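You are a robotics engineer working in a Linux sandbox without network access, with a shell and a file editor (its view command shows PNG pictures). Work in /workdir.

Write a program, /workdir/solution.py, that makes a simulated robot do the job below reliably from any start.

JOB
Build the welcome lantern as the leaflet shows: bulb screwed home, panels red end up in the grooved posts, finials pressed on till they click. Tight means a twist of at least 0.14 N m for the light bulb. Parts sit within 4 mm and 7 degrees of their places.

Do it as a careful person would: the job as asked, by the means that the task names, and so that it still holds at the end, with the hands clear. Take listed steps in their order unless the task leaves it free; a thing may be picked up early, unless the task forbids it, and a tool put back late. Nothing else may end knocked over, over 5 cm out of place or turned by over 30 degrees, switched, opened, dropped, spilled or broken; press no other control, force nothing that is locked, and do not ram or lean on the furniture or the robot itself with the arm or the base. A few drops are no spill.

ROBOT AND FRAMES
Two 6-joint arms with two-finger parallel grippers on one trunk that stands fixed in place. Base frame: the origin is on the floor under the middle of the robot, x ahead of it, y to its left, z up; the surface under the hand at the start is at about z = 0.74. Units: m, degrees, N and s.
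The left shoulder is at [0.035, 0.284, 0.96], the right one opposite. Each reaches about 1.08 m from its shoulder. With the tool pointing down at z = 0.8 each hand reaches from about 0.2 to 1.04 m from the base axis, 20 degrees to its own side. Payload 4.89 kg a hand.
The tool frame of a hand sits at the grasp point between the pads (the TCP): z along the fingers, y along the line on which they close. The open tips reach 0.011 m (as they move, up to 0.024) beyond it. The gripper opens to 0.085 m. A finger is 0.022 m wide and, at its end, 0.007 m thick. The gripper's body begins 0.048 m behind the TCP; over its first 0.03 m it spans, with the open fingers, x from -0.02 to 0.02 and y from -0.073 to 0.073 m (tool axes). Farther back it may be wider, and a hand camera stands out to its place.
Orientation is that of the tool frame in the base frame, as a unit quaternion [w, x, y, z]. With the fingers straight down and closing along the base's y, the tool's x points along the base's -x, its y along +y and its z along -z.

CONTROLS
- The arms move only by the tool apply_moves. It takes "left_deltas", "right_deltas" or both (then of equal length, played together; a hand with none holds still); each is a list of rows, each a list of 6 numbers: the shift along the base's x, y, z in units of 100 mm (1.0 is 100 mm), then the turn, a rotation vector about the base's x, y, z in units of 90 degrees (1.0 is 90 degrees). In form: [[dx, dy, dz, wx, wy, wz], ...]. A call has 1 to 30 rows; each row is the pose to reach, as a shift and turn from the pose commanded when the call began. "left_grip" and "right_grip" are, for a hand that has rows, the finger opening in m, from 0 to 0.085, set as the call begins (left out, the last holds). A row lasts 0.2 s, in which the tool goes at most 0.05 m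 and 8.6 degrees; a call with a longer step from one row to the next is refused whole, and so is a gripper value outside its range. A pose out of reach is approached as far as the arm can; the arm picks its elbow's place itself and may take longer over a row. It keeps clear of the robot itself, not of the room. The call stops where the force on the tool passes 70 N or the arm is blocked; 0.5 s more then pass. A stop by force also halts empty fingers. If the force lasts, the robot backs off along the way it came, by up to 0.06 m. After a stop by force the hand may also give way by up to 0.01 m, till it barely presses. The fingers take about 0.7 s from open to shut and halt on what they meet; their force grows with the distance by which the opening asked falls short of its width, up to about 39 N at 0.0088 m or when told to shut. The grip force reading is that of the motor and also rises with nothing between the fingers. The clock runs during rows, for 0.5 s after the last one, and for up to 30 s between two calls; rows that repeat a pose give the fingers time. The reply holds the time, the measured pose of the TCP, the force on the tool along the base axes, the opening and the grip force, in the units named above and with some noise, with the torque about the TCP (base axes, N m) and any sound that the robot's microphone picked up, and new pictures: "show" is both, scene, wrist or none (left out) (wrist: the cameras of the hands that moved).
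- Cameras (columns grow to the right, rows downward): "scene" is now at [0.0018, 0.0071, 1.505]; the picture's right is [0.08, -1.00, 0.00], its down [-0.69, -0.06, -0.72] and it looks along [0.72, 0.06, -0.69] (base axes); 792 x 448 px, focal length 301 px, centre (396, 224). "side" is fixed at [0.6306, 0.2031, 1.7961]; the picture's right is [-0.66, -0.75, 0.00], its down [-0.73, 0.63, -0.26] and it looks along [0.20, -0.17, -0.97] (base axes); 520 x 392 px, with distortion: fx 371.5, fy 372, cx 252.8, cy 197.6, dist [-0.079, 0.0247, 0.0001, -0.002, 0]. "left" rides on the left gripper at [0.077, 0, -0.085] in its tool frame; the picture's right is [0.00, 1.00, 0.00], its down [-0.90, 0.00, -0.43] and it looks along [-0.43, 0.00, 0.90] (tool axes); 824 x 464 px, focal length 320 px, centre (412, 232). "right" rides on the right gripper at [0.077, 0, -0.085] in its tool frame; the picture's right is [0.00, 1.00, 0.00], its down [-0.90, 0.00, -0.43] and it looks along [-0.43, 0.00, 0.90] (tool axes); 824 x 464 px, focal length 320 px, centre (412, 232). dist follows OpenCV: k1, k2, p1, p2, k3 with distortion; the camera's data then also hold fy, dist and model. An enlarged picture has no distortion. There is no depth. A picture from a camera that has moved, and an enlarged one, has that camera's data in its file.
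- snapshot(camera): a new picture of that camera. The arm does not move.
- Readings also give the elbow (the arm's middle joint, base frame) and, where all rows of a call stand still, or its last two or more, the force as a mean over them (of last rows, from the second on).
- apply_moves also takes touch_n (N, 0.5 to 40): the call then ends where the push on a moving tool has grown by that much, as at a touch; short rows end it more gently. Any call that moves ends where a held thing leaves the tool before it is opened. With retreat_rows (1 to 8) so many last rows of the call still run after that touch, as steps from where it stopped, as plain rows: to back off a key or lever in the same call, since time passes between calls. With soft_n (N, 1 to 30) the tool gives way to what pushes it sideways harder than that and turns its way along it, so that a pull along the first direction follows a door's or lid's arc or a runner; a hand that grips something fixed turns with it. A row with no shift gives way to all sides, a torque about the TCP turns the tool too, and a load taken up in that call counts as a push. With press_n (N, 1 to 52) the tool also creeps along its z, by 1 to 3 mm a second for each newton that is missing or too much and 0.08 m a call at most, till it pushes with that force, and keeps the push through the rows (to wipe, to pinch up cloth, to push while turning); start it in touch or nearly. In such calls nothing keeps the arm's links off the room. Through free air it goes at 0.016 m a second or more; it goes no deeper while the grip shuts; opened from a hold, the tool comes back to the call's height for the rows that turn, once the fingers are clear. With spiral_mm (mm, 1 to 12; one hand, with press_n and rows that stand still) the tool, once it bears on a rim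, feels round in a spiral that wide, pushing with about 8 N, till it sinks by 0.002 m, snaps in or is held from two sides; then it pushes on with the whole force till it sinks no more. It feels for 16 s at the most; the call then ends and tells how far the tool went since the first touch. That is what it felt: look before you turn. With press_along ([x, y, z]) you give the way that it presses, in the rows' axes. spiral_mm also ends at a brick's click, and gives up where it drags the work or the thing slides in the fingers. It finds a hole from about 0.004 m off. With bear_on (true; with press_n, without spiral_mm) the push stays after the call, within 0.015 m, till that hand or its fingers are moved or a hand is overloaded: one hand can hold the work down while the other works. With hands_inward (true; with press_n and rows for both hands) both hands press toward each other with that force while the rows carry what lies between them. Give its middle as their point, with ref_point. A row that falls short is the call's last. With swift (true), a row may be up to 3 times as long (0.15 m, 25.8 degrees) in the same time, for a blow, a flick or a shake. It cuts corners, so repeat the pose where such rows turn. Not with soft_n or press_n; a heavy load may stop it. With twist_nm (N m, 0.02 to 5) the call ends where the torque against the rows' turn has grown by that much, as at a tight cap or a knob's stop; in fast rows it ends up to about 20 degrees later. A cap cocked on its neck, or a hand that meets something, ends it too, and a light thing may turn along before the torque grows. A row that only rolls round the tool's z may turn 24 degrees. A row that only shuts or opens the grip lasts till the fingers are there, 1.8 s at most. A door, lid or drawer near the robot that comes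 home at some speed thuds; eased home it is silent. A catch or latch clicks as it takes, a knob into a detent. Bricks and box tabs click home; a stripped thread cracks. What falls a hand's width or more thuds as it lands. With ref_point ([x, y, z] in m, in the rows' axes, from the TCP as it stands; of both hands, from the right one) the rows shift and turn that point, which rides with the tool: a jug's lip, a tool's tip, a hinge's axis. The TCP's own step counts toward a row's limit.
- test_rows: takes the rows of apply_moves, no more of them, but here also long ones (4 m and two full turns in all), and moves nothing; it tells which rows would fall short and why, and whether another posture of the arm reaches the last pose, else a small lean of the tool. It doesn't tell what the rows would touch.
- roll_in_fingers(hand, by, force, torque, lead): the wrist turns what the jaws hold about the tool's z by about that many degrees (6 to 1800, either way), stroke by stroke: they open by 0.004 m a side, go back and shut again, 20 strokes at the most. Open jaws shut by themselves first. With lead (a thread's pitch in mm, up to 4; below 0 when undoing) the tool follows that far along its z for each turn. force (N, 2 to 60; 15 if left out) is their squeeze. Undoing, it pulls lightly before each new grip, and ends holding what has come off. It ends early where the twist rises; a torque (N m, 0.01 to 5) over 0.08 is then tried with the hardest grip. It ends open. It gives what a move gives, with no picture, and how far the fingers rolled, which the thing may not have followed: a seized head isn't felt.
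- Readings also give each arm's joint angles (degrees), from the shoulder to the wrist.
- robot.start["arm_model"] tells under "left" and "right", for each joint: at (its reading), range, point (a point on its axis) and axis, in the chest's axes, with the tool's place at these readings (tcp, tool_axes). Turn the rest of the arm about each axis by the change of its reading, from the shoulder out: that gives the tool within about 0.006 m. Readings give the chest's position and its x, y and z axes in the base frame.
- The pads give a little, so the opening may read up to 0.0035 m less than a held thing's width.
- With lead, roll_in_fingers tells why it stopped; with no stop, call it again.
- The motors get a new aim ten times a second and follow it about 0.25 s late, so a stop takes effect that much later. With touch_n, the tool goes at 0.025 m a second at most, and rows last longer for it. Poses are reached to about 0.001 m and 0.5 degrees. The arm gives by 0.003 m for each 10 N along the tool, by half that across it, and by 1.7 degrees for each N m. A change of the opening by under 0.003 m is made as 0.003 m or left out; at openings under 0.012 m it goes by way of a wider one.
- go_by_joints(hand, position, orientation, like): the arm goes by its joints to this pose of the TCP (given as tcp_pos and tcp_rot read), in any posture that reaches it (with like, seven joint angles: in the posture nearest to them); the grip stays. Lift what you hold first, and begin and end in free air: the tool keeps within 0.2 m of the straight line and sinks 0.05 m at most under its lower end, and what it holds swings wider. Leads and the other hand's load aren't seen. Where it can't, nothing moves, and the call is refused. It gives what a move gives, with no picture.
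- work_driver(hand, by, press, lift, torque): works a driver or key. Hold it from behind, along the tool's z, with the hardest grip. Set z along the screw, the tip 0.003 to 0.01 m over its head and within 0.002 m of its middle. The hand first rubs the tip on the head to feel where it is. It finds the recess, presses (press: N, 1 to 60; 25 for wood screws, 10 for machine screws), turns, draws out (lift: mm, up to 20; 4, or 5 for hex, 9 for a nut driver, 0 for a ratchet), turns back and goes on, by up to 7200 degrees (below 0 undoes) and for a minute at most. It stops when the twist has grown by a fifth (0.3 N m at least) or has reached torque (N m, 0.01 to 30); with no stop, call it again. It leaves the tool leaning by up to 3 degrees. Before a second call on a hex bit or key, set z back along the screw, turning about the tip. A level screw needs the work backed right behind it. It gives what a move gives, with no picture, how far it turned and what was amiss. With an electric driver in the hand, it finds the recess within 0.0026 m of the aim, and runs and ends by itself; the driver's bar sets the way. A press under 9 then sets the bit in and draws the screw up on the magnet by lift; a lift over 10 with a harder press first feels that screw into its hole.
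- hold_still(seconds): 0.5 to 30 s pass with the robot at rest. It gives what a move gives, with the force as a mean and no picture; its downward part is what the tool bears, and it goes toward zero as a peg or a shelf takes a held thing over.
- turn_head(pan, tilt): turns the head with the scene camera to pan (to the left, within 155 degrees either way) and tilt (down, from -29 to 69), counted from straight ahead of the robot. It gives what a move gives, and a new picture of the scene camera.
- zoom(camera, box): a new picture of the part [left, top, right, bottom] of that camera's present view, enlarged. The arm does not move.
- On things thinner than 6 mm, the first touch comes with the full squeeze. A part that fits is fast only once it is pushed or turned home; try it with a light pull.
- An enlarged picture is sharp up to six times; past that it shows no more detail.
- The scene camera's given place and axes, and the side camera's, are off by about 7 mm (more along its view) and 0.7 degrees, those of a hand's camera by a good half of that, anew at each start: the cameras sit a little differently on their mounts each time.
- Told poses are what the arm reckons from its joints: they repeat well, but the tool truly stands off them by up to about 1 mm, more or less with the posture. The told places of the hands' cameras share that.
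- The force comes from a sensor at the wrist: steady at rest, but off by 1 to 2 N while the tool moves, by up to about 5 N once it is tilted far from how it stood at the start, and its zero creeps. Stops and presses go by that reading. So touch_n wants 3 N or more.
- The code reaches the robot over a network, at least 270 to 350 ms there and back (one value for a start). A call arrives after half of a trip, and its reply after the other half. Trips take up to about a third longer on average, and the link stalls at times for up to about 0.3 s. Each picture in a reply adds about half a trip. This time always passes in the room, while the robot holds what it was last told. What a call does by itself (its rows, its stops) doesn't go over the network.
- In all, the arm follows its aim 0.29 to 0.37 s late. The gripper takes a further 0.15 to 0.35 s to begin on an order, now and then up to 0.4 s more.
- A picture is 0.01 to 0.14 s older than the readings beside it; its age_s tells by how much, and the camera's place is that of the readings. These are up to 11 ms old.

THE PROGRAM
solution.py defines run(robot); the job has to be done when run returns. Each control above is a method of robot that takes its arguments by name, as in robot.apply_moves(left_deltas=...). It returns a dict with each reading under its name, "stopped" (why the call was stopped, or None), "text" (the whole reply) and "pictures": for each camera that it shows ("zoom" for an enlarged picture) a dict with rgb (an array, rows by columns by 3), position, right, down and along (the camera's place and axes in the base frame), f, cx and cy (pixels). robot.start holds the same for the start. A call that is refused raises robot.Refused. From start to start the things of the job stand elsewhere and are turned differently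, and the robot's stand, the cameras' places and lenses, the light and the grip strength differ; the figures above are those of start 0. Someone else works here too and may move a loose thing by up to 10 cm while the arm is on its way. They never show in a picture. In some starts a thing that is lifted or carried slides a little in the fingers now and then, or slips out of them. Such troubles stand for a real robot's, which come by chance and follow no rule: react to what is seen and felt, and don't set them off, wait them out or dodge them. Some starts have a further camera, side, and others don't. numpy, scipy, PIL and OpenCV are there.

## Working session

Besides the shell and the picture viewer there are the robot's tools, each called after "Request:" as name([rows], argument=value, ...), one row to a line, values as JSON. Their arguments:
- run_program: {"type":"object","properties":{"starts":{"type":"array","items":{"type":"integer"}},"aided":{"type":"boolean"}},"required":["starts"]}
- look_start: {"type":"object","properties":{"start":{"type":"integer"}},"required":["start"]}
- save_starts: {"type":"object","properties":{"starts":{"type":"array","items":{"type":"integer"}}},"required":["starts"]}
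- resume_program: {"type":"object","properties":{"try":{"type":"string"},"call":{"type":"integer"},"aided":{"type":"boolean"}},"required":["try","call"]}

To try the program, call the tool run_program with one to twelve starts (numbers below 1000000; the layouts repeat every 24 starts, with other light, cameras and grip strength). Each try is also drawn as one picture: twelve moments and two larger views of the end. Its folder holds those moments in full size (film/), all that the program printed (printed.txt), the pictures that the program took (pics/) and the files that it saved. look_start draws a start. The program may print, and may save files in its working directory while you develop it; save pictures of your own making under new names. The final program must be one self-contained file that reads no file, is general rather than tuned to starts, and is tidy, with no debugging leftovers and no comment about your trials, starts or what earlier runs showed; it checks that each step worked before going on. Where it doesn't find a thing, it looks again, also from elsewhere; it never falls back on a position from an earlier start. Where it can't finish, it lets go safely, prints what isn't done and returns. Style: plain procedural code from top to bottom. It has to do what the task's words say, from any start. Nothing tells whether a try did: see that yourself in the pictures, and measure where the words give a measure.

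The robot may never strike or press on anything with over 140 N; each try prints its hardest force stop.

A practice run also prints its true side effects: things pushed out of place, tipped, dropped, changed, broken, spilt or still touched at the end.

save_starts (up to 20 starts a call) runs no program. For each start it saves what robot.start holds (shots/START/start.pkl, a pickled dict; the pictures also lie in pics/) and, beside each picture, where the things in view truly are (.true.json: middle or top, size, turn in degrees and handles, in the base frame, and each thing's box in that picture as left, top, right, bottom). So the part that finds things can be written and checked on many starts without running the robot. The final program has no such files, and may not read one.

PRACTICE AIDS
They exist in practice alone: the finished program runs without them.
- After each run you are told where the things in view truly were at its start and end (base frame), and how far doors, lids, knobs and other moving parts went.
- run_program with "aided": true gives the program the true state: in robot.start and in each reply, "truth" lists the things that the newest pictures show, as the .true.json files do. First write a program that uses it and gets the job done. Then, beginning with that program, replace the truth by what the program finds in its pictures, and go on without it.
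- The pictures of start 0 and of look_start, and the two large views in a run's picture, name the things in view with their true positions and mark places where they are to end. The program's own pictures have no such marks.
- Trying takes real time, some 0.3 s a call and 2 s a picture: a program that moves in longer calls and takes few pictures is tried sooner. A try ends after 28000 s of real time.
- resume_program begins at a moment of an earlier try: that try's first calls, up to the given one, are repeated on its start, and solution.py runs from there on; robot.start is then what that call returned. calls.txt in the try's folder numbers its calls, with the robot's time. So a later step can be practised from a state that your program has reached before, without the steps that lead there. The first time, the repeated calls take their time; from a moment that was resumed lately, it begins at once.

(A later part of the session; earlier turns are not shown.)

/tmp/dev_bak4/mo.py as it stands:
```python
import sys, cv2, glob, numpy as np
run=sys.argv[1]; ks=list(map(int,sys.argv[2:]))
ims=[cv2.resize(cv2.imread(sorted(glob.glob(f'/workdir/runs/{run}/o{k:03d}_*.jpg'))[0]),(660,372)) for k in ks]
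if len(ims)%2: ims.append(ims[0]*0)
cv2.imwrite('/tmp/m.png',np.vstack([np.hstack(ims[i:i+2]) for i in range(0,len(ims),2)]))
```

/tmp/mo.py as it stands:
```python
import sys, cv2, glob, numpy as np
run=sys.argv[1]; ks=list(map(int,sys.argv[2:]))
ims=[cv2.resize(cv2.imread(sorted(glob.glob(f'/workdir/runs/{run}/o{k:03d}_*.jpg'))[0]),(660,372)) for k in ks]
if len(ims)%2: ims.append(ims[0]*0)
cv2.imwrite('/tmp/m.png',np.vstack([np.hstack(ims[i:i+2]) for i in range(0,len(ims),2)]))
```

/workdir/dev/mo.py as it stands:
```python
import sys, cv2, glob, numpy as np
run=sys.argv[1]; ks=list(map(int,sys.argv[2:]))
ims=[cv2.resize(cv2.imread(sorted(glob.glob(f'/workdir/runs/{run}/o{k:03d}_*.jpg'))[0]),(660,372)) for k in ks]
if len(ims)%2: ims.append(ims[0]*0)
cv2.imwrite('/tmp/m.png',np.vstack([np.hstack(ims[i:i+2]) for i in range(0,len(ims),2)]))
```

Request:
run_program(starts=[12,13,14,15,16,17,18,19,20,21,22,23])

```text
start 12: the program ran to its end; ended at 2672 s after 957 calls; force stops 0; side effects: none; picture: runs/036_start12/film.png
truly, at the start (base frame, m): lantern base middle [0.789, -0.055, 0.768], turned -79.0 degrees; brass ring middle [0.983, -0.051, 0.747], turned -8.0 degrees; grooved post middle [0.891, 0.315, 0.828], turned -97.0 degrees; silk panel middle [0.872, -0.219, 0.809], turned 13.0 degrees; grooved post middle [0.885, 0.265, 0.828], turned -7.0 degrees; silk panel middle [0.883, -0.268, 0.809], turned 13.0 degrees; grooved post middle [0.879, 0.216, 0.828], turned -97.0 degrees; silk panel middle [0.894, -0.317, 0.809], turned 13.0 degrees; grooved post middle [0.873, 0.166, 0.828], turned 83.0 degrees; silk panel middle [0.904, -0.36, 0.809], turned 13.0 degrees; top frame middle [0.69, 0.288, 0.758], turned -107.0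 degrees; light bulb middle [0.982, 0.207, 0.756], turned -107.0 degrees; brass finial middle [0.784, 0.065, 0.749], turned -80.0 degrees; brass finial middle [0.69, -0.234, 0.749], turned 166.0 degrees; brass finial middle [0.736, -0.269, 0.749], turned -105.0 degrees; brass finial middle [0.644, -0.226, 0.749], turned 76.0 degrees
truly, at the end (base frame, m): lantern base middle [0.71, 0.0, 0.768], turned -80.0 degrees; brass ring middle [0.71, 0.0, 0.777], turned -9.0 degrees; grooved post middle [0.666, -0.065, 0.836], turned 10.0 degrees; silk panel middle [0.72, -0.055, 0.834], turned 10.0 degrees; grooved post middle [0.754, 0.063, 0.836], turned -170.0 degrees; silk panel middle [0.701, 0.053, 0.834], turned 11.0 degrees; grooved post middle [0.774, -0.045, 0.836], turned 100.0 degrees; silk panel middle [0.657, -0.01, 0.834], turned 101.0 degrees; grooved post middle [0.646, 0.044, 0.836], turned -80.0 degrees; silk panel middle [0.764, 0.009, 0.834], turned 100.0 degrees; top frame middle [0.711, 0.0, 0.904], turned -80.0 degrees; light bulb middle [0.71, 0.0, 0.815], turned 140.0 degrees; brass finial middle [0.646, 0.044, 0.921], turned -3.0 degrees; brass finial middle [0.666, -0.065, 0.921], turned -126.0 degrees; brass finial middle [0.682, -0.094, 0.752], turned -118.0 degrees; brass finial middle [0.754, 0.063, 0.921], turned -154.0 degrees
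post 1: the post slipped out of the fingers
panel 4: the panel slipped out of the fingers
finial 1: the finial slipped out of the fingers
finial 4: the finial is out of reach
finial 4: the finial is out of reach
finial 4: the finial is out of reach
finial 4: the finial is out of reach
finial 4: the finial is out of reach
finial 4: the finial is out of reach
finial 4: the finial is out of reach
finial 4: the finial is out of reach
finial 4: the finial is out of reach
finial 4: the finial is out of reach
finial 4: the finial is out of reach
finial 4: the finial is out of reach
Not done: finial 4

start 13: the program ran to its end; ended at 1657 s after 639 calls; force stops 0; side effects: none; picture: runs/036_start13/film.png
truly, at the start (base frame, m): lantern base middle [0.881, 0.085, 0.768], turned -10.0 degrees; brass ring middle [0.689, -0.043, 0.747], turned -151.0 degrees; grooved post middle [0.952, 0.499, 0.828], turned -98.0 degrees; silk panel middle [0.911, -0.126, 0.809], turned 8.0 degrees; grooved post middle [0.945, 0.449, 0.828], turned -8.0 degrees; silk panel middle [0.918, -0.175, 0.809], turned 8.0 degrees; grooved post middle [0.938, 0.4, 0.828], turned -98.0 degrees; silk panel middle [0.926, -0.225, 0.809], turned 8.0 degrees; grooved post middle [0.931, 0.35, 0.828], turned 82.0 degrees; silk panel middle [0.932, -0.269, 0.809], turned 8.0 degrees; top frame middle [0.703, 0.332, 0.758], turned -78.0 degrees; light bulb middle [0.976, 0.26, 0.756], turned 60.0 degrees; brass finial middle [0.672, 0.142, 0.749], turned -116.0 degrees; brass finial middle [1.005, -0.014, 0.749], turned -122.0 degrees; brass finial middle [0.751, -0.215, 0.749], turned -10.0 degrees; brass finial middle [0.862, -0.37, 0.749], turned -99.0 degrees
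truly, at the end (base frame, m): lantern base middle [0.711, 0.0, 0.768], turned -10.0 degrees; brass ring middle [0.71, 0.001, 0.777], turned 155.0 degrees; grooved post middle [0.666, 0.064, 0.836], turned -100.0 degrees; silk panel middle [0.701, -0.053, 0.834], turned -10.0 degrees; grooved post middle [0.755, -0.064, 0.836], turned 80.0 degrees; silk panel middle [0.72, 0.055, 0.834], turned -10.0 degrees; grooved post middle [0.775, 0.044, 0.836], turned 170.0 degrees; silk panel middle [0.656, 0.01, 0.834], turned 80.0 degrees; grooved post middle [0.647, -0.044, 0.836], turned -10.0 degrees; silk panel middle [0.764, -0.01, 0.834], turned 80.0 degrees; top frame middle [0.71, 0.001, 0.904], turned -100.0 degrees; light bulb middle [0.711, 0.0, 0.815], turned 174.0 degrees; brass finial middle [0.666, 0.064, 0.921], turned 124.0 degrees; brass finial middle [0.647, -0.044, 0.921], turned -162.0 degrees; brass finial middle [0.755, -0.064, 0.921], turned -159.0 degrees; brass finial middle [0.775, 0.044, 0.921], turned -159.0 degrees
The lantern is built.

start 14: the program ran to its end; ended at 1604 s after 615 calls; force stops 0; side effects: none; picture: runs/036_start14/film.png
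truly, at the start (base frame, m): lantern base middle [0.857, 0.028, 0.768], turned 90.0 degrees; brass ring middle [0.67, -0.131, 0.747], turned 97.0 degrees; grooved post middle [0.971, 0.379, 0.828], turned -100.0 degrees; silk panel middle [0.889, -0.198, 0.809], turned 25.0 degrees; grooved post middle [0.962, 0.33, 0.828], turned -10.0 degrees; silk panel middle [0.91, -0.243, 0.809], turned 25.0 degrees; grooved post middle [0.954, 0.28, 0.828], turned -100.0 degrees; silk panel middle [0.931, -0.288, 0.809], turned 25.0 degrees; grooved post middle [0.946, 0.231, 0.828], turned 80.0 degrees; silk panel middle [0.949, -0.329, 0.809], turned 25.0 degrees; top frame middle [0.729, 0.309, 0.758], turned -89.0 degrees; light bulb middle [0.652, 0.11, 0.756], turned -165.0 degrees; brass finial middle [0.832, -0.088, 0.749], turned -107.0 degrees; brass finial middle [0.788, -0.165, 0.749], turned 47.0 degrees; brass finial middle [0.736, -0.175, 0.752], turned -109.0 degrees; brass finial middle [0.624, -0.317, 0.749], turned -103.0 degrees
truly, at the end (base frame, m): lantern base middle [0.711, -0.001, 0.768], turned 96.0 degrees; brass ring middle [0.711, -0.001, 0.777], turned 142.0 degrees; grooved post middle [0.662, -0.061, 0.836], turned 6.0 degrees; silk panel middle [0.717, -0.056, 0.834], turned 6.0 degrees; grooved post middle [0.771, -0.049, 0.836], turned 95.0 degrees; silk panel middle [0.705, 0.053, 0.834], turned 6.0 degrees; grooved post middle [0.76, 0.06, 0.836], turned -174.0 degrees; silk panel middle [0.766, 0.005, 0.834], turned 96.0 degrees; grooved post middle [0.65, 0.048, 0.836], turned -84.0 degrees; silk panel middle [0.656, -0.006, 0.834], turned 96.0 degrees; top frame middle [0.711, 0.0, 0.904], turned -84.0 degrees; light bulb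 middle [0.711, -0.001, 0.815], turned -159.0 degrees; brass finial middle [0.662, -0.061, 0.921], turned -145.0 degrees; brass finial middle [0.65, 0.048, 0.921], turned -161.0 degrees; brass finial middle [0.771, -0.049, 0.921], turned -115.0 degrees; brass finial middle [0.76, 0.06, 0.921], turned -159.0 degrees
The lantern is built.

start 15: the program ran to its end; ended at 2020 s after 800 calls; force stops 0; side effects: none; picture: runs/036_start15/film.png
truly, at the start (base frame, m): lantern base middle [0.805, 0.129, 0.768], turned -172.0 degrees; brass ring middle [0.652, 0.229, 0.747], turned 24.0 degrees; grooved post middle [0.866, 0.536, 0.828], turned -72.0 degrees; silk panel middle [0.814, -0.138, 0.809], turned 0.0 degrees; grooved post middle [0.881, 0.488, 0.828], turned 18.0 degrees; silk panel middle [0.814, -0.188, 0.809], turned 0.0 degrees; grooved post middle [0.897, 0.441, 0.828], turned -72.0 degrees; silk panel middle [0.814, -0.238, 0.809], turned 0.0 degrees; grooved post middle [0.912, 0.393, 0.828], turned 108.0 degrees; silk panel middle [0.814, -0.282, 0.809], turned 0.0 degrees; top frame middle [0.714, 0.392, 0.758], turned -82.0 degrees; light bulb middle [0.979, 0.24, 0.756], turned -81.0 degrees; brass finial middle [0.686, 0.159, 0.749], turned 69.0 degrees; brass finial middle [0.961, -0.033, 0.749], turned -116.0 degrees; brass finial middle [0.839, -0.052, 0.749], turned -91.0 degrees; brass finial middle [1.015, -0.138, 0.749], turned -79.0 degrees
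truly, at the end (base frame, m): lantern base middle [0.701, 0.0, 0.768], turned -174.0 degrees; brass ring middle [0.702, 0.0, 0.777], turned 35.0 degrees; grooved post middle [0.652, -0.06, 0.836], turned 6.0 degrees; silk panel middle [0.707, -0.054, 0.834], turned 6.0 degrees; grooved post middle [0.751, 0.06, 0.836], turned -175.0 degrees; silk panel middle [0.696, 0.054, 0.834], turned 6.0 degrees; grooved post middle [0.641, 0.049, 0.836], turned -85.0 degrees; silk panel middle [0.756, 0.006, 0.834], turned 96.0 degrees; grooved post middle [0.761, -0.049, 0.836], turned 96.0 degrees; silk panel middle [0.647, -0.006, 0.834], turned 96.0 degrees; top frame middle [0.701, 0.0, 0.904], turned -84.0 degrees; light bulb middle [0.701, 0.0, 0.815], turned -91.0 degrees; brass finial middle [0.652, -0.06, 0.921], turned 19.0 degrees; brass finial middle [0.751, 0.06, 0.921], turned -43.0 degrees; brass finial middle [0.641, 0.049, 0.921], turned 142.0 degrees; brass finial middle [0.761, -0.049, 0.921], turned -32.0 degrees
finial 2: the finial slipped out of the fingers
finial 4: the finial slipped out of the fingers
finial 4: the fingers did not close on the finial
The lantern is built.

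start 16: the program ran to its end; ended at 1879 s after 710 calls; force stops 0; side effects: none; picture: runs/036_start16/film.png
truly, at the start (base frame, m): lantern base middle [0.782, 0.05, 0.768], turned -115.0 degrees; brass ring middle [0.697, -0.107, 0.747], turned 103.0 degrees; grooved post middle [0.936, 0.435, 0.828], turned -84.0 degrees; silk panel middle [0.926, -0.154, 0.809], turned -25.0 degrees; grooved post middle [0.941, 0.385, 0.828], turned 6.0 degrees; silk panel middle [0.905, -0.2, 0.809], turned -25.0 degrees; grooved post middle [0.947, 0.335, 0.828], turned -84.0 degrees; silk panel middle [0.885, -0.245, 0.809], turned -25.0 degrees; grooved post middle [0.952, 0.286, 0.828], turned 96.0 degrees; silk panel middle [0.866, -0.286, 0.809], turned -25.0 degrees; top frame middle [0.799, 0.282, 0.758], turned -94.0 degrees; light bulb middle [0.947, 0.031, 0.756], turned 113.0 degrees; brass finial middle [0.599, 0.102, 0.749], turned -146.0 degrees; brass finial middle [0.631, -0.014, 0.749], turned -2.0 degrees; brass finial middle [0.621, -0.247, 0.752], turned -107.0 degrees; brass finial middle [0.685, -0.219, 0.749], turned 9.0 degrees
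truly, at the end (base frame, m): lantern base middle [0.71, 0.0, 0.768], turned -120.0 degrees; brass ring middle [0.71, 0.0, 0.777], turned 41.0 degrees; grooved post middle [0.635, -0.02, 0.836], turned -30.0 degrees; silk panel middle [0.662, 0.028, 0.834], turned 60.0 degrees; grooved post middle [0.73, -0.074, 0.836], turned 60.0 degrees; silk panel middle [0.738, 0.048, 0.834], turned -30.0 degrees; grooved post middle [0.785, 0.021, 0.836], turned 150.0 degrees; silk panel middle [0.682, -0.047, 0.834], turned -30.0 degrees; grooved post middle [0.69, 0.075, 0.836], turned -120.0 degrees; silk panel middle [0.757, -0.026, 0.834], turned 60.0 degrees; top frame middle [0.71, 0.0, 0.904], turned -119.0 degrees; light bulb middle [0.71, 0.0, 0.815], turned -178.0 degrees; brass finial middle [0.73, -0.074, 0.921], turned 56.0 degrees; brass finial middle [0.785, 0.021, 0.921], turned -178.0 degrees; brass finial middle [0.69, 0.075, 0.921], turned -84.0 degrees; brass finial middle [0.635, -0.02, 0.921], turned -15.0 degrees
bulb: the bulb does not sit in its place
The lantern is built.

start 17: the program ran to its end; ended at 1510 s after 603 calls; force stops 0; side effects: none; picture: runs/036_start17/film.png
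truly, at the start (base frame, m): lantern base middle [0.822, 0.046, 0.768], turned 86.0 degrees; brass ring middle [0.654, -0.076, 0.747], turned -93.0 degrees; grooved post middle [0.874, 0.377, 0.828], turned -85.0 degrees; silk panel middle [0.926, -0.155, 0.809], turned -4.0 degrees; grooved post middle [0.878, 0.327, 0.828], turned 5.0 degrees; silk panel middle [0.923, -0.205, 0.809], turned -4.0 degrees; grooved post middle [0.882, 0.278, 0.828], turned -85.0 degrees; silk panel middle [0.92, -0.255, 0.809], turned -4.0 degrees; grooved post middle [0.886, 0.228, 0.828], turned 95.0 degrees; silk panel middle [0.917, -0.299, 0.809], turned -4.0 degrees; top frame middle [0.689, 0.281, 0.758], turned -111.0 degrees; light bulb middle [0.985, 0.118, 0.756], turned -86.0 degrees; brass finial middle [0.699, -0.011, 0.749], turned -43.0 degrees; brass finial middle [0.932, -0.064, 0.749], turned 33.0 degrees; brass finial middle [0.783, -0.214, 0.749], turned 13.0 degrees; brass finial middle [0.813, -0.315, 0.749], turned -154.0 degrees
truly, at the end (base frame, m): lantern base middle [0.71, 0.0, 0.768], turned 94.0 degrees; brass ring middle [0.711, 0.001, 0.777], turned -136.0 degrees; grooved post middle [0.769, -0.05, 0.836], turned 95.0 degrees; silk panel middle [0.715, -0.054, 0.834], turned 4.0 degrees; grooved post middle [0.761, 0.059, 0.836], turned -176.0 degrees; silk panel middle [0.707, 0.055, 0.834], turned 4.0 degrees; grooved post middle [0.652, 0.051, 0.836], turned -86.0 degrees; silk panel middle [0.656, -0.003, 0.834], turned 94.0 degrees; grooved post middle [0.66, -0.058, 0.836], turned 4.0 degrees; silk panel middle [0.765, 0.005, 0.834], turned 95.0 degrees; top frame middle [0.71, 0.001, 0.904], turned -86.0 degrees; light bulb middle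 [0.71, 0.0, 0.815], turned 155.0 degrees; brass finial middle [0.652, 0.051, 0.921], turned -14.0 degrees; brass finial middle [0.769, -0.05, 0.921], turned -162.0 degrees; brass finial middle [0.66, -0.058, 0.921], turned -25.0 degrees; brass finial middle [0.761, 0.059, 0.921], turned 154.0 degrees
The lantern is built.

start 18: the program ran to its end; ended at 1696 s after 664 calls; force stops 0; side effects: none; picture: runs/036_start18/film.png
truly, at the start (base frame, m): lantern base middle [0.791, 0.049, 0.768], turned -87.0 degrees; brass ring middle [0.642, 0.198, 0.747], turned -83.0 degrees; grooved post middle [0.952, 0.477, 0.828], turned -115.0 degrees; silk panel middle [0.884, -0.094, 0.809], turned 3.0 degrees; grooved post middle [0.931, 0.432, 0.828], turned -25.0 degrees; silk panel middle [0.886, -0.144, 0.809], turned 3.0 degrees; grooved post middle [0.91, 0.386, 0.828], turned -115.0 degrees; silk panel middle [0.889, -0.194, 0.809], turned 3.0 degrees; grooved post middle [0.889, 0.341, 0.828], turned 65.0 degrees; silk panel middle [0.891, -0.238, 0.809], turned 3.0 degrees; top frame middle [0.722, 0.344, 0.758], turned -87.0 degrees; light bulb middle [0.94, 0.125, 0.756], turned -117.0 degrees; brass finial middle [0.734, -0.12, 0.749], turned -65.0 degrees; brass finial middle [0.647, -0.011, 0.749], turned -68.0 degrees; brass finial middle [0.682, -0.195, 0.752], turned -104.0 degrees; brass finial middle [0.647, -0.303, 0.749], turned -80.0 degrees
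truly, at the end (base frame, m): lantern base middle [0.709, 0.001, 0.768], turned -84.0 degrees; brass ring middle [0.709, 0.0, 0.777], turned -128.0 degrees; grooved post middle [0.769, -0.048, 0.836], turned 97.0 degrees; silk panel middle [0.715, -0.054, 0.834], turned 6.0 degrees; grooved post middle [0.649, 0.049, 0.836], turned -84.0 degrees; silk panel middle [0.704, 0.054, 0.834], turned 6.0 degrees; grooved post middle [0.758, 0.061, 0.836], turned -174.0 degrees; silk panel middle [0.764, 0.006, 0.834], turned 96.0 degrees; grooved post middle [0.66, -0.06, 0.836], turned 5.0 degrees; silk panel middle [0.654, -0.005, 0.834], turned 96.0 degrees; top frame middle [0.709, 0.001, 0.904], turned -84.0 degrees; light bulb middle [0.709, 0.001, 0.815], turned -144.0 degrees; brass finial middle [0.66, -0.06, 0.921], turned -58.0 degrees; brass finial middle [0.649, 0.049, 0.921], turned -9.0 degrees; brass finial middle [0.769, -0.048, 0.921], turned -104.0 degrees; brass finial middle [0.758, 0.061, 0.921], turned -158.0 degrees
survey: the base is not where it was seen
The lantern is built.

start 19: the program ran to its end; ended at 1963 s after 732 calls; force stops 0; side effects: none; picture: runs/036_start19/film.png
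truly, at the start (base frame, m): lantern base middle [0.875, 0.046, 0.768], turned -95.0 degrees; brass ring middle [0.729, 0.107, 0.747], turned 138.0 degrees; grooved post middle [0.91, 0.5, 0.828], turned -98.0 degrees; silk panel middle [0.798, -0.096, 0.809], turned 9.0 degrees; grooved post middle [0.903, 0.45, 0.828], turned -8.0 degrees; silk panel middle [0.806, -0.145, 0.809], turned 9.0 degrees; grooved post middle [0.896, 0.401, 0.828], turned -98.0 degrees; silk panel middle [0.814, -0.195, 0.809], turned 9.0 degrees; grooved post middle [0.89, 0.351, 0.828], turned 82.0 degrees; silk panel middle [0.82, -0.239, 0.809], turned 9.0 degrees; top frame middle [0.725, 0.417, 0.758], turned -64.0 degrees; light bulb middle [0.915, 0.218, 0.756], turned 119.0 degrees; brass finial middle [0.699, -0.127, 0.749], turned 15.0 degrees; brass finial middle [0.717, -0.008, 0.749], turned -24.0 degrees; brass finial middle [0.619, -0.135, 0.752], turned -65.0 degrees; brass finial middle [0.744, -0.317, 0.749], turned 131.0 degrees
truly, at the end (base frame, m): lantern base middle [0.707, 0.043, 0.768], turned -103.0 degrees; brass ring middle [0.706, 0.042, 0.777], turned -179.0 degrees; grooved post middle [0.748, -0.022, 0.836], turned 77.0 degrees; silk panel middle [0.695, -0.01, 0.834], turned -13.0 degrees; grooved post middle [0.772, 0.084, 0.836], turned 167.0 degrees; silk panel middle [0.653, 0.055, 0.834], turned 77.0 degrees; grooved post middle [0.665, 0.109, 0.836], turned -103.0 degrees; silk panel middle [0.718, 0.097, 0.834], turned 167.0 degrees; grooved post middle [0.641, 0.002, 0.836], turned -13.0 degrees; silk panel middle [0.76, 0.031, 0.834], turned 77.0 degrees; top frame middle [0.707, 0.044, 0.904], turned -103.0 degrees; light bulb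 middle [0.707, 0.043, 0.815], turned 176.0 degrees; brass finial middle [0.641, 0.002, 0.921], turned -30.0 degrees; brass finial middle [0.748, -0.022, 0.921], turned -27.0 degrees; brass finial middle [0.665, 0.109, 0.921], turned -60.0 degrees; brass finial middle [0.772, 0.084, 0.921], turned -143.0 degrees
panel 4: the panel slipped out of the fingers
finial 2: the finial is not where it was seen
The lantern is built.

start 20: the program ran to its end; ended at 1962 s after 778 calls; force stops 0; side effects: none; picture: runs/036_start20/film.png
truly, at the start (base frame, m): lantern base middle [0.838, 0.049, 0.768], turned 174.0 degrees; brass ring middle [0.684, -0.268, 0.747], turned -63.0 degrees; grooved post middle [0.956, 0.449, 0.828], turned -116.0 degrees; silk panel middle [0.912, -0.128, 0.809], turned 6.0 degrees; grooved post middle [0.934, 0.404, 0.828], turned -26.0 degrees; silk panel middle [0.918, -0.177, 0.809], turned 6.0 degrees; grooved post middle [0.912, 0.359, 0.828], turned -116.0 degrees; silk panel middle [0.923, -0.227, 0.809], turned 6.0 degrees; grooved post middle [0.89, 0.314, 0.828], turned 64.0 degrees; silk panel middle [0.928, -0.271, 0.809], turned 6.0 degrees; top frame middle [0.678, 0.317, 0.758], turned -86.0 degrees; light bulb middle [0.701, 0.179, 0.756], turned 83.0 degrees; brass finial middle [0.653, 0.086, 0.749], turned 127.0 degrees; brass finial middle [0.712, -0.081, 0.749], turned 40.0 degrees; brass finial middle [0.67, -0.2, 0.749], turned -28.0 degrees; brass finial middle [0.688, -0.369, 0.749], turned 114.0 degrees
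truly, at the end (base frame, m): lantern base middle [0.711, 0.0, 0.768], turned 173.0 degrees; brass ring middle [0.711, 0.0, 0.777], turned -67.0 degrees; grooved post middle [0.759, -0.061, 0.836], turned 83.0 degrees; silk panel middle [0.704, -0.055, 0.834], turned -7.0 degrees; grooved post middle [0.772, 0.047, 0.836], turned 173.0 degrees; silk panel middle [0.718, 0.054, 0.834], turned -7.0 degrees; grooved post middle [0.663, 0.062, 0.836], turned -97.0 degrees; silk panel middle [0.766, -0.007, 0.834], turned 83.0 degrees; grooved post middle [0.649, -0.047, 0.836], turned -8.0 degrees; silk panel middle [0.656, 0.006, 0.834], turned 83.0 degrees; top frame middle [0.711, 0.001, 0.904], turned -97.0 degrees; light bulb middle [0.711, 0.0, 0.815], turned 175.0 degrees; brass finial middle [0.649, -0.047, 0.921], turned -125.0 degrees; brass finial middle [0.663, 0.062, 0.921], turned 15.0 degrees; brass finial middle [0.772, 0.047, 0.921], turned 154.0 degrees; brass finial middle [0.759, -0.061, 0.921], turned -160.0 degrees
base: the finial slipped out of the fingers
panel 2: the panel slipped out of the fingers
The lantern is built.

start 21: the program ran to its end; ended at 1553 s after 617 calls; force stops 0; side effects: none; picture: runs/036_start21/film.png
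truly, at the start (base frame, m): lantern base middle [0.858, 0.078, 0.768], turned 174.0 degrees; brass ring middle [0.716, 0.032, 0.747], turned -93.0 degrees; grooved post middle [0.959, 0.408, 0.828], turned -103.0 degrees; silk panel middle [0.915, -0.144, 0.809], turned 10.0 degrees; grooved post middle [0.947, 0.359, 0.828], turned -13.0 degrees; silk panel middle [0.923, -0.193, 0.809], turned 10.0 degrees; grooved post middle [0.936, 0.311, 0.828], turned -103.0 degrees; silk panel middle [0.932, -0.243, 0.809], turned 10.0 degrees; grooved post middle [0.925, 0.262, 0.828], turned 77.0 degrees; silk panel middle [0.939, -0.286, 0.809], turned 10.0 degrees; top frame middle [0.706, 0.301, 0.758], turned -96.0 degrees; light bulb middle [0.73, 0.161, 0.756], turned 69.0 degrees; brass finial middle [0.815, -0.089, 0.749], turned 33.0 degrees; brass finial middle [0.652, 0.0, 0.749], turned 7.0 degrees; brass finial middle [0.703, -0.161, 0.749], turned 83.0 degrees; brass finial middle [0.767, -0.336, 0.749], turned -3.0 degrees
truly, at the end (base frame, m): lantern base middle [0.709, 0.0, 0.768], turned 172.0 degrees; brass ring middle [0.71, 0.0, 0.777], turned -47.0 degrees; grooved post middle [0.648, -0.047, 0.836], turned -7.0 degrees; silk panel middle [0.702, -0.054, 0.834], turned -7.0 degrees; grooved post middle [0.662, 0.062, 0.836], turned -98.0 degrees; silk panel middle [0.717, 0.055, 0.834], turned -7.0 degrees; grooved post middle [0.771, 0.048, 0.836], turned 171.0 degrees; silk panel middle [0.763, -0.006, 0.834], turned 83.0 degrees; grooved post middle [0.757, -0.061, 0.836], turned 83.0 degrees; silk panel middle [0.654, 0.008, 0.834], turned 83.0 degrees; top frame middle [0.709, 0.001, 0.904], turned -97.0 degrees; light bulb middle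 [0.709, 0.0, 0.815], turned 155.0 degrees; brass finial middle [0.648, -0.047, 0.921], turned 7.0 degrees; brass finial middle [0.757, -0.061, 0.921], turned 176.0 degrees; brass finial middle [0.771, 0.048, 0.921], turned -151.0 degrees; brass finial middle [0.662, 0.062, 0.921], turned -45.0 degrees
The lantern is built.

start 22: the program ran to its end; ended at 1564 s after 640 calls; force stops 0; side effects: none; picture: runs/036_start22/film.png
truly, at the start (base frame, m): lantern base middle [0.776, 0.069, 0.768], turned 106.0 degrees; brass ring middle [0.727, -0.107, 0.747], turned 4.0 degrees; grooved post middle [0.938, 0.417, 0.828], turned -91.0 degrees; silk panel middle [0.865, -0.193, 0.809], turned 24.0 degrees; grooved post middle [0.936, 0.367, 0.828], turned -1.0 degrees; silk panel middle [0.886, -0.239, 0.809], turned 24.0 degrees; grooved post middle [0.935, 0.317, 0.828], turned -91.0 degrees; silk panel middle [0.906, -0.285, 0.809], turned 24.0 degrees; grooved post middle [0.934, 0.267, 0.828], turned 89.0 degrees; silk panel middle [0.924, -0.326, 0.809], turned 24.0 degrees; top frame middle [0.736, 0.331, 0.758], turned -77.0 degrees; light bulb middle [0.947, 0.101, 0.756], turned -35.0 degrees; brass finial middle [0.648, -0.154, 0.749], turned 61.0 degrees; brass finial middle [0.81, -0.054, 0.749], turned -6.0 degrees; brass finial middle [0.681, -0.261, 0.752], turned -107.0 degrees; brass finial middle [0.623, -0.383, 0.749], turned -179.0 degrees
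truly, at the end (base frame, m): lantern base middle [0.71, 0.001, 0.768], turned 96.0 degrees; brass ring middle [0.71, 0.001, 0.777], turned 25.0 degrees; grooved post middle [0.661, -0.059, 0.836], turned 5.0 degrees; silk panel middle [0.715, -0.054, 0.834], turned 5.0 degrees; grooved post middle [0.65, 0.05, 0.836], turned -84.0 degrees; silk panel middle [0.704, 0.056, 0.834], turned 6.0 degrees; grooved post middle [0.77, -0.048, 0.836], turned 96.0 degrees; silk panel middle [0.765, 0.007, 0.834], turned 96.0 degrees; grooved post middle [0.759, 0.061, 0.836], turned -175.0 degrees; silk panel middle [0.656, -0.004, 0.834], turned 96.0 degrees; top frame middle [0.71, 0.001, 0.904], turned -84.0 degrees; light bulb middle [0.71, 0.001, 0.815], turned -171.0 degrees; brass finial middle [0.661, -0.059, 0.921], turned -129.0 degrees; brass finial middle [0.65, 0.05, 0.921], turned 121.0 degrees; brass finial middle [0.77, -0.048, 0.921], turned -83.0 degrees; brass finial middle [0.759, 0.061, 0.921], turned 167.0 degrees
The lantern is built.

start 23: the program ran to its end; ended at 1649 s after 652 calls; force stops 0; side effects: none; picture: runs/036_start23/film.png
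truly, at the start (base frame, m): lantern base middle [0.762, -0.002, 0.768], turned -49.0 degrees; brass ring middle [0.666, -0.202, 0.747], turned -12.0 degrees; grooved post middle [0.97, 0.371, 0.828], turned -104.0 degrees; silk panel middle [0.916, -0.273, 0.809], turned 4.0 degrees; grooved post middle [0.958, 0.323, 0.828], turned -14.0 degrees; silk panel middle [0.92, -0.323, 0.809], turned 4.0 degrees; grooved post middle [0.947, 0.274, 0.828], turned -104.0 degrees; silk panel middle [0.923, -0.373, 0.809], turned 4.0 degrees; grooved post middle [0.935, 0.225, 0.828], turned 76.0 degrees; silk panel middle [0.926, -0.417, 0.809], turned 4.0 degrees; top frame middle [0.677, 0.246, 0.758], turned -98.0 degrees; light bulb middle [0.987, 0.144, 0.756], turned 134.0 degrees; brass finial middle [0.872, -0.189, 0.749], turned 164.0 degrees; brass finial middle [0.738, -0.152, 0.749], turned -74.0 degrees; brass finial middle [0.638, -0.271, 0.752], turned -61.0 degrees; brass finial middle [0.708, -0.463, 0.749], turned 2.0 degrees
truly, at the end (base frame, m): lantern base middle [0.709, 0.001, 0.768], turned -53.0 degrees; brass ring middle [0.71, 0.0, 0.777], turned 22.0 degrees; grooved post middle [0.632, 0.012, 0.836], turned -54.0 degrees; silk panel middle [0.677, 0.045, 0.834], turned 37.0 degrees; grooved post middle [0.721, 0.078, 0.836], turned -144.0 degrees; silk panel middle [0.742, -0.044, 0.834], turned 36.0 degrees; grooved post middle [0.786, -0.011, 0.836], turned 127.0 degrees; silk panel middle [0.665, -0.032, 0.834], turned -53.0 degrees; grooved post middle [0.698, -0.076, 0.836], turned 38.0 degrees; silk panel middle [0.753, 0.033, 0.834], turned -54.0 degrees; top frame middle [0.709, 0.001, 0.904], turned -143.0 degrees; light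 bulb middle [0.709, 0.001, 0.815], turned 153.0 degrees; brass finial middle [0.632, 0.012, 0.921], turned 158.0 degrees; brass finial middle [0.698, -0.076, 0.921], turned -9.0 degrees; brass finial middle [0.721, 0.078, 0.921], turned -29.0 degrees; brass finial middle [0.786, -0.011, 0.921], turned -158.0 degrees
The lantern is built.
```

```bash
cd /workdir; grep -n -A28 "SLIP finial" runs/036_start12/log.txt | grep -v "cand \|still there" | cut -c1-170; grep -n -B8 -m1 "out of reach" runs/036_start12/log.txt | cut -c1-170;  for s in 15 16 18; do echo "#### $s"; grep -n -B8 -A1 "^TROUBLE" runs/036_start$s/log.txt | grep -v "cand \|still there\|STATE\|== search\|found\|seat p" | cut -c1-170; done
```

```text
270:SLIP finial 1 at (0.667 -0.065 0.937) yaw 25 lean 1>139 after 6.6 s
271-TROUBLE finial 1 the finial slipped out of the fingers
272-STATE 529 1436.0
273-===== search 1436.0
283-  found finial 1 (0.677 -0.231 0.748) yaw -15 lean 84>-15 score 1.67 
284-  found finial 2 (0.722 0.414 0.748) yaw 15 lean 84>15 merit 0.83 
285-  found finial 3 (0.642 -0.227 0.740) yaw -37 lean 0>0 merit 0.79 
286-  found finial 4 (0.681 -0.096 0.740) yaw 107 lean 0>0 merit 0.70 
287-===== finial 1 1479.8
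288-146 t1492 examine finial 1 right (0.677 -0.231 0.748) yaw -14 lean 84>-14 share 0.80 
289-147 t1497 examine finial 1 right (0.677 -0.231 0.748) yaw -14 lean 84>-14 share 0.86 
290-148 t1504 examine finial 1 right (0.678 -0.231 0.748) yaw -14 lean 84>-14 share 0.83 
291-   grip finial 1 right (0.704 -0.238 0.767) yaw -14 lean 52>-14 [0.0007 0.0295]
292-   closed on finial 1 0.0188 32.5 [-0.8  2.3 -0.7] off [0.0006 0.0009 0.0001]
293-    pin [-0.2 -0.5 -0. ] 0.91
294-152 t1530 held finial 1 left (0.666 -0.064 0.929) yaw 54 lean 2>82 share 0.81 
295-    in-hand [ 0.3 -0.2  0.4] [1.4 1.6 0.8] base [-0.2 -0.7] cam [-0.1 -0.   0.5] share 0.79
296-   lowered finial 1 left 0.002 [-0.6 -0.1  1.5] side [0.3 0.1 2. ]
297-153 t1550 seated finial 1 left (0.666 -0.064 0.910) yaw 55 lean 0>144 share 0.93 
298-154 t1550 seated finial 1 right (0.666 -0.065 0.911) yaw 55 lean 0>76 share 0.89 
329-===== finial 3 fast 1725.0
330-      > apply_moves 1748.2 None ['heard: snap']
331-   pressed finial 3 first touch 0.0014 push 36 now -0.0005 True
332-===== finial 4 1750.6
333-173 t1762 examine finial 4 right (0.682 -0.094 0.740) yaw -71 lean 0>0 share 0.78 
334-174 t1766 examine finial 4 right (0.682 -0.093 0.740) yaw -164 lean 0>0 share 0.84 
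335-175 t1771 examine finial 4 right (0.682 -0.094 0.740) yaw 66 lean 0>0 share 0.79 
336-176 t1776 examine finial 4 right (0.682 -0.094 0.740) yaw 154 lean 0>0 share 0.85 
337:TROUBLE finial 4 the finial is out of reach
#### 15
233-136 t1274 examine finial 2 right (0.956 -0.045 0.748) yaw 65 lean 84>65 share 0.87 
234-137 t1280 examine finial 2 right (0.955 -0.045 0.748) yaw 65 lean 84>65 share 0.81 
235-138 t1285 examine finial 2 right (0.955 -0.045 0.748) yaw 65 lean 84>65 share 0.87 
236-139 t1293 examine finial 2 right (0.955 -0.045 0.748) yaw 64 lean 84>64 share 0.88 
237-   grip finial 2 right (0.959 -0.037 0.770) yaw -116 lean 30>-116 [0.0005 0.1695]
238-   closed on finial 2 0.0189 41.5 [0.7 0.9 0.4] off [ 0.0001 -0.0008 -0.0006]
239-      > apply_moves 1309.9 stopped in row 5 (right hand): the held thing left the tool; the commanded pose is now the measured one []
240-SLIP finial 2 at (0.965 -0.072 0.808) yaw -0 lean 89>75 after 3.9 s
241:TROUBLE finial 2 the finial slipped out of the fingers
--
309-179 t1693 examine finial 4 right (1.025 -0.123 0.748) yaw 122 lean 84>122 share 0.74 
310-180 t1697 examine finial 4 right (1.025 -0.123 0.748) yaw 122 lean 84>122 share 0.81 
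311-181 t1701 examine finial 4 right (1.025 -0.124 0.748) yaw 122 lean 84>122 share 0.74 
312-182 t1705 examine finial 4 right (1.025 -0.123 0.748) yaw 122 lean 84>122 share 0.77 
313-   grip finial 4 right (1.010 -0.112 0.770) yaw 17 lean 30>-163 [2.000e-04 2.173e-01]
314-   closed on finial 4 0.0264 41.8 [1.8 2.  1.9] off [-0.0007 -0.0003 -0.0003]
315-      > apply_moves 1719.8 stopped in row 4 (right hand): the held thing left the tool; the commanded pose is now the measured one []
316-SLIP finial 4 at (1.024 -0.124 0.763) yaw 125 lean 84>121 after 1.8 s
317:TROUBLE finial 4 the finial slipped out of the fingers
--
330-===== finial 4 1773.9
331-189 t1785 examine finial 4 right (1.030 -0.121 0.748) yaw 115 lean 84>115 share 0.78 
332-190 t1789 examine finial 4 right (1.031 -0.120 0.746) yaw 113 lean 77>122 share 0.78 
333-191 t1793 examine finial 4 right (1.030 -0.121 0.748) yaw 117 lean 84>117 share 0.77 
334-192 t1796 examine finial 4 right (1.029 -0.121 0.748) yaw 115 lean 84>115 share 0.79 
335-193 t1800 examine finial 4 right (1.030 -0.121 0.748) yaw 82 lean 81>118 share 0.82 
336-   grip finial 4 right (1.015 -0.108 0.769) yaw 13 lean 38>-167 [5.0000e-04 2.2075e+00]
337-   closed on finial 4 0.0 30.1 [-2.4  1.2 10.2] off [-0.0029  0.0007 -0.0051]
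338:TROUBLE finial 4 the fingers did not close on the finial
#### 16
105-   closed on bulb 0.0399 39.8 [0.9 0.3 0.3] off [ 0.0001 -0.0007 -0.    ]
106- 39 t 512 held bulb right (0.709 0.001 0.858) yaw -43 lean 9>-148 share 0.81 
107-    in-hand [-0.2 -0.6 -0.7] [-4.7 -4.7  6.1] base [-0.5 -0.4] cam [-1.1 -0.2 -1.1] share 0.90
108- 43 t 528 held bulb right (0.710 0.001 0.858) yaw -26 lean 0>112 share 0.77 
109-    in-hand [0.1 0.6 0. ] [ 0.4 -0.1  0.2] base [0.1 0.1] cam [-0.5  0.3 -1.2] share 0.89
110-   lowered bulb left -0.0024 [0.6 0.3 0.5] side [-0.2 -0.2 -2.4]
111- 44 t 547 seated bulb left (0.711 -0.000 0.836) yaw -26 lean 0>-147 share 0.41 
112- 45 t 547 seated bulb right (0.710 0.001 0.836) yaw -26 lean 0>105 share 0.41 
113:TROUBLE bulb the bulb does not sit in its place
#### 18
25-  cal view left 0.22
26-calibrated left 4 [0.0006, 0.0014, -0.0044, 0.0498, -0.0149, -0.134, -0.0011, -0.0012, 0.0918] {'base': np.float64(0.8984351514438329)}
27-  cal view right 0.17
28-  cal view right 0.23
29-  cal view right 0.26
30-  cal view right 0.16
31-  cal view right 0.14
32-  cal view right 0.23
33:TROUBLE survey the base is not where it was seen
```

```bash
cd /workdir && grep -h -A3 "closed on finial . 0.02[1-9]" runs/0[23]*/log.txt | grep "closed\|SLIP\|set down" | cut -c1-120 | head -50; sed -n 338,375p runs/036_start15/log.txt | grep -v "cand\|still\|found" | cut -c1-150; sed -n 113,150p runs/036_start16/log.txt | grep -v "cand\|still\|found fin" | cut -c1-170; python dev/mo.py 036_start16 44 45; cat dev/t24.py dev/t25.py | head -60
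```

```text
   closed on finial 4 0.0264 30.0 [-0.5 -0.4 -1.3] off [-0.0002  0.0013 -0.0005]
   set down finial 4 (0.712 -0.298 0.748) yaw 111 lean 84>-169 left -0.0013
   closed on finial 1 0.0259 37.3 [-2.6  0.6  0.4] off [-0.0001 -0.      0.0002]
   set down finial 1 (0.712 -0.298 0.748) yaw 122 lean 84>-169 left 0.0001
   closed on finial 1 0.0264 40.7 [-1.   0.2  2.8] off [-0.0006 -0.0001 -0.0004]
   set down finial 1 (0.712 -0.298 0.748) yaw 122 lean 84>-169 left -0.0006
   closed on finial 4 0.0264 41.8 [1.8 2.  1.9] off [-0.0007 -0.0003 -0.0003]
SLIP finial 4 at (1.024 -0.124 0.763) yaw 125 lean 84>121 after 1.8 s
   closed on finial 4 0.0248 41.8 [2.1 1.4 1.9] off [ 0.0003 -0.0004  0.0004]
   set down finial 4 (0.702 -0.298 0.748) yaw -85 lean 84>-169 left 0.0011
TROUBLE finial 4 the fingers did not close on the finial
STATE 722 1828.3
===== search 1828.3
===== finial 4 1870.8
200 t1880 examine finial 4 right (1.042 -0.117 0.748) yaw 131 lean 84>131 share 0.86 
201 t1884 examine finial 4 right (1.043 -0.118 0.748) yaw 131 lean 84>131 share 0.82 
202 t1887 examine finial 4 right (1.043 -0.118 0.748) yaw 130 lean 84>130 share 0.82 
203 t1890 examine finial 4 right (1.042 -0.117 0.748) yaw 131 lean 84>131 share 0.85 
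204 t1894 examine finial 4 right (1.043 -0.117 0.748) yaw 131 lean 84>131 share 0.83 
   grip finial 4 right (1.026 -0.111 0.769) yaw 41 lean 38>-139 [0.0007 0.0747]
   closed on finial 4 0.0248 41.8 [2.1 1.4 1.9] off [ 0.0003 -0.0004  0.0004]
   set down finial 4 (0.702 -0.298 0.748) yaw -85 lean 84>-169 left 0.0011
===== finial 4 1921.6
205 t1924 examine finial 4 right (0.700 -0.299 0.748) yaw -79 lean 84>-163 share 0.82 
206 t1928 examine finial 4 right (0.700 -0.299 0.747) yaw -82 lean 82>-163 share 0.88 
207 t1937 examine finial 4 right (0.699 -0.300 0.747) yaw -82 lean 82>-163 share 0.84 
   grip finial 4 right (0.673 -0.308 0.765) yaw -163 lean 60>-163 [0.0009 0.0418]
   closed on finial 4 0.0183 41.8 [3.5 0.6 1.5] off [-0.0001  0.0002 -0.0007]
    pin [ 0.2  0.2 -0. ] 0.83
211 t1965 held finial 4 left (0.751 0.062 0.928) yaw 66 lean 1>-125 share 0.83 
    in-hand [-0.7  0.7  1.1] [-1.1 -1.1  0. ] base [ 0.6 -0.4] cam [0.1 0.2 0.5] share 0.78
   lowered finial 4 left 0.0018 [1.2 0.8 2.6] side [0.2 0.1 1.8]
212 t1985 seated finial 4 left (0.751 0.060 0.910) yaw 66 lean 0>-174 share 0.88 
213 t1985 seated finial 4 right (0.750 0.060 0.910) yaw 66 lean 0>-122 share 0.87 
===== finial 4 fast 1984.6
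      > apply_moves 2007.2 None ['heard: snap']
   pressed finial 4 first touch 0.0012 push 36 now -0.0008 True
STATE 799 2019.5
TROUBLE bulb the bulb does not sit in its place
STATE 203 564.0
===== search 564.0
  found bulb (0.710 0.001 0.838) yaw 139 lean 0>0 score 1.46 
===== bulb 608.4
 52 t 626 examine bulb left (0.710 0.001 0.838) yaw 141 lean 0>0 share 0.48 
 53 t 631 examine bulb left (0.710 0.001 0.838) yaw 178 lean 0>-88 share 0.84 
===== bulb fast 631.3
      > roll_in_fingers 751.1 the twist at the wrist rose to the torque asked for []
   screwed the twist at the wrist rose to the torque asked for 0.0046999999999999265
 54 t 756 base again right (0.710 0.001 0.770) yaw -120 lean 0>0 share 0.96 
 55 t 760 bulb height right (0.710 0.001 0.830) yaw -120 lean 0>0 share 0.79 
   bulb height 0.05967811442157556
===== post 1 760.0
 56 t 772 examine post 1 left (0.936 0.435 0.892) yaw 6 lean 0>0 share 0.65 
      grooves [[nan, nan, nan, nan], [nan, -0.0, -0.06, nan]] 1.0 -1.0
 57 t 778 examine post 1 left (0.936 0.435 0.892) yaw -84 lean 0>0 share 0.84 
      grooves [[nan, nan, nan, nan], [nan, nan, -0.01, -0.06], [nan, nan, -0.01, nan]] 2.0 1.0
 58 t 782 examine post 1 left (0.936 0.435 0.892) yaw -84 lean 0>0 share 0.82 
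   grip post 1 left (0.936 0.435 0.888) yaw -84 lean 0>96 [0.0002 0.0334]
   closed on post 1 0.0201 40.0 [-0.5  0.  -0.4] off [-0.0004 -0.     -0.0004]
 62 t 808 held post 1 right (0.635 -0.019 0.927) yaw -30 lean 1>-100 share 0.77 
    in-hand [-0.2 -0.3 -0.2] [-0.4  0.3 -0.4] base [-0.  -0.9] cam [-0.9 -0.2 -0.8] share 0.85
   lowered post 1 left -0.0001 [-0.2  0.1  0. ] side [ 0.1 -0.1 -0.1]
# replay all held fits of round parts in runs: tilt error against the truth
__name__='x'; exec(open('/workdir/dev/t9.py').read())
import time
def log(*a): pass
KIND=os.environ.get('K','bulb|finial')
for run in sys.argv[1:]:
    out=[]; t0=time.time()
    for l in open(f'runs/{run}/log.txt'):
        m=re.match(r' *(\d+) t *\d+ held (%s)'%KIND,l)
        if not m: continue
        k=int(m.group(1)); hand,name,vs=replay_held(run,k)
        for v in vs: v['pose']=v['pose'].copy()
        poses,shares=fit_held(hand,vs); now['truth']=vs[0]['truth']; e=nearest_truth(name,poses[name])
        if not e: continue
        tt=float(e.split('tilt')[1]); err=np.linalg.norm(list(map(int,re.search(r'\[(.*?)\]',e).group(1).split())))
        d=lean(poses[name])-tt
        out.append('%s%d:%.2f/%+.0f%s'%(name[0],k,shares[name],d,'!'*int(abs(d)>3.5 or err>1.8)))
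    print(run,' '.join(out),'%.1fs each'%((time.time()-t0)/max(len(out),1)),flush=True)
# planning only: what would be done from a saved state; args run:state:name
__name__='x'; exec(open('/workdir/dev/sim.py').read())
for a in sys.argv[1:]:
    run,k,name=a.split(':'); v=loadview(glob.glob(f'runs/{run}/v{int(k):03d}_*.pkl')[0])
    s=pickle.load(open(sorted(glob.glob(f'runs/{run}/state_*.pkl'))[-1],'rb'))
    things.clear(); mounted.clear(); things.update(v['around']); mounted.update(s['mounted']); now.update(s['now']); place_base(things['base']); LOG.clear()
    for h in SIDE: settool(h,parked(h))
    t0=time.time(); print(fmt(things[name]))
    try: shove(name)
    except Trouble as e: print(e)
    print(LOG[-1:], '%.1fs'%(time.time()-t0))
```

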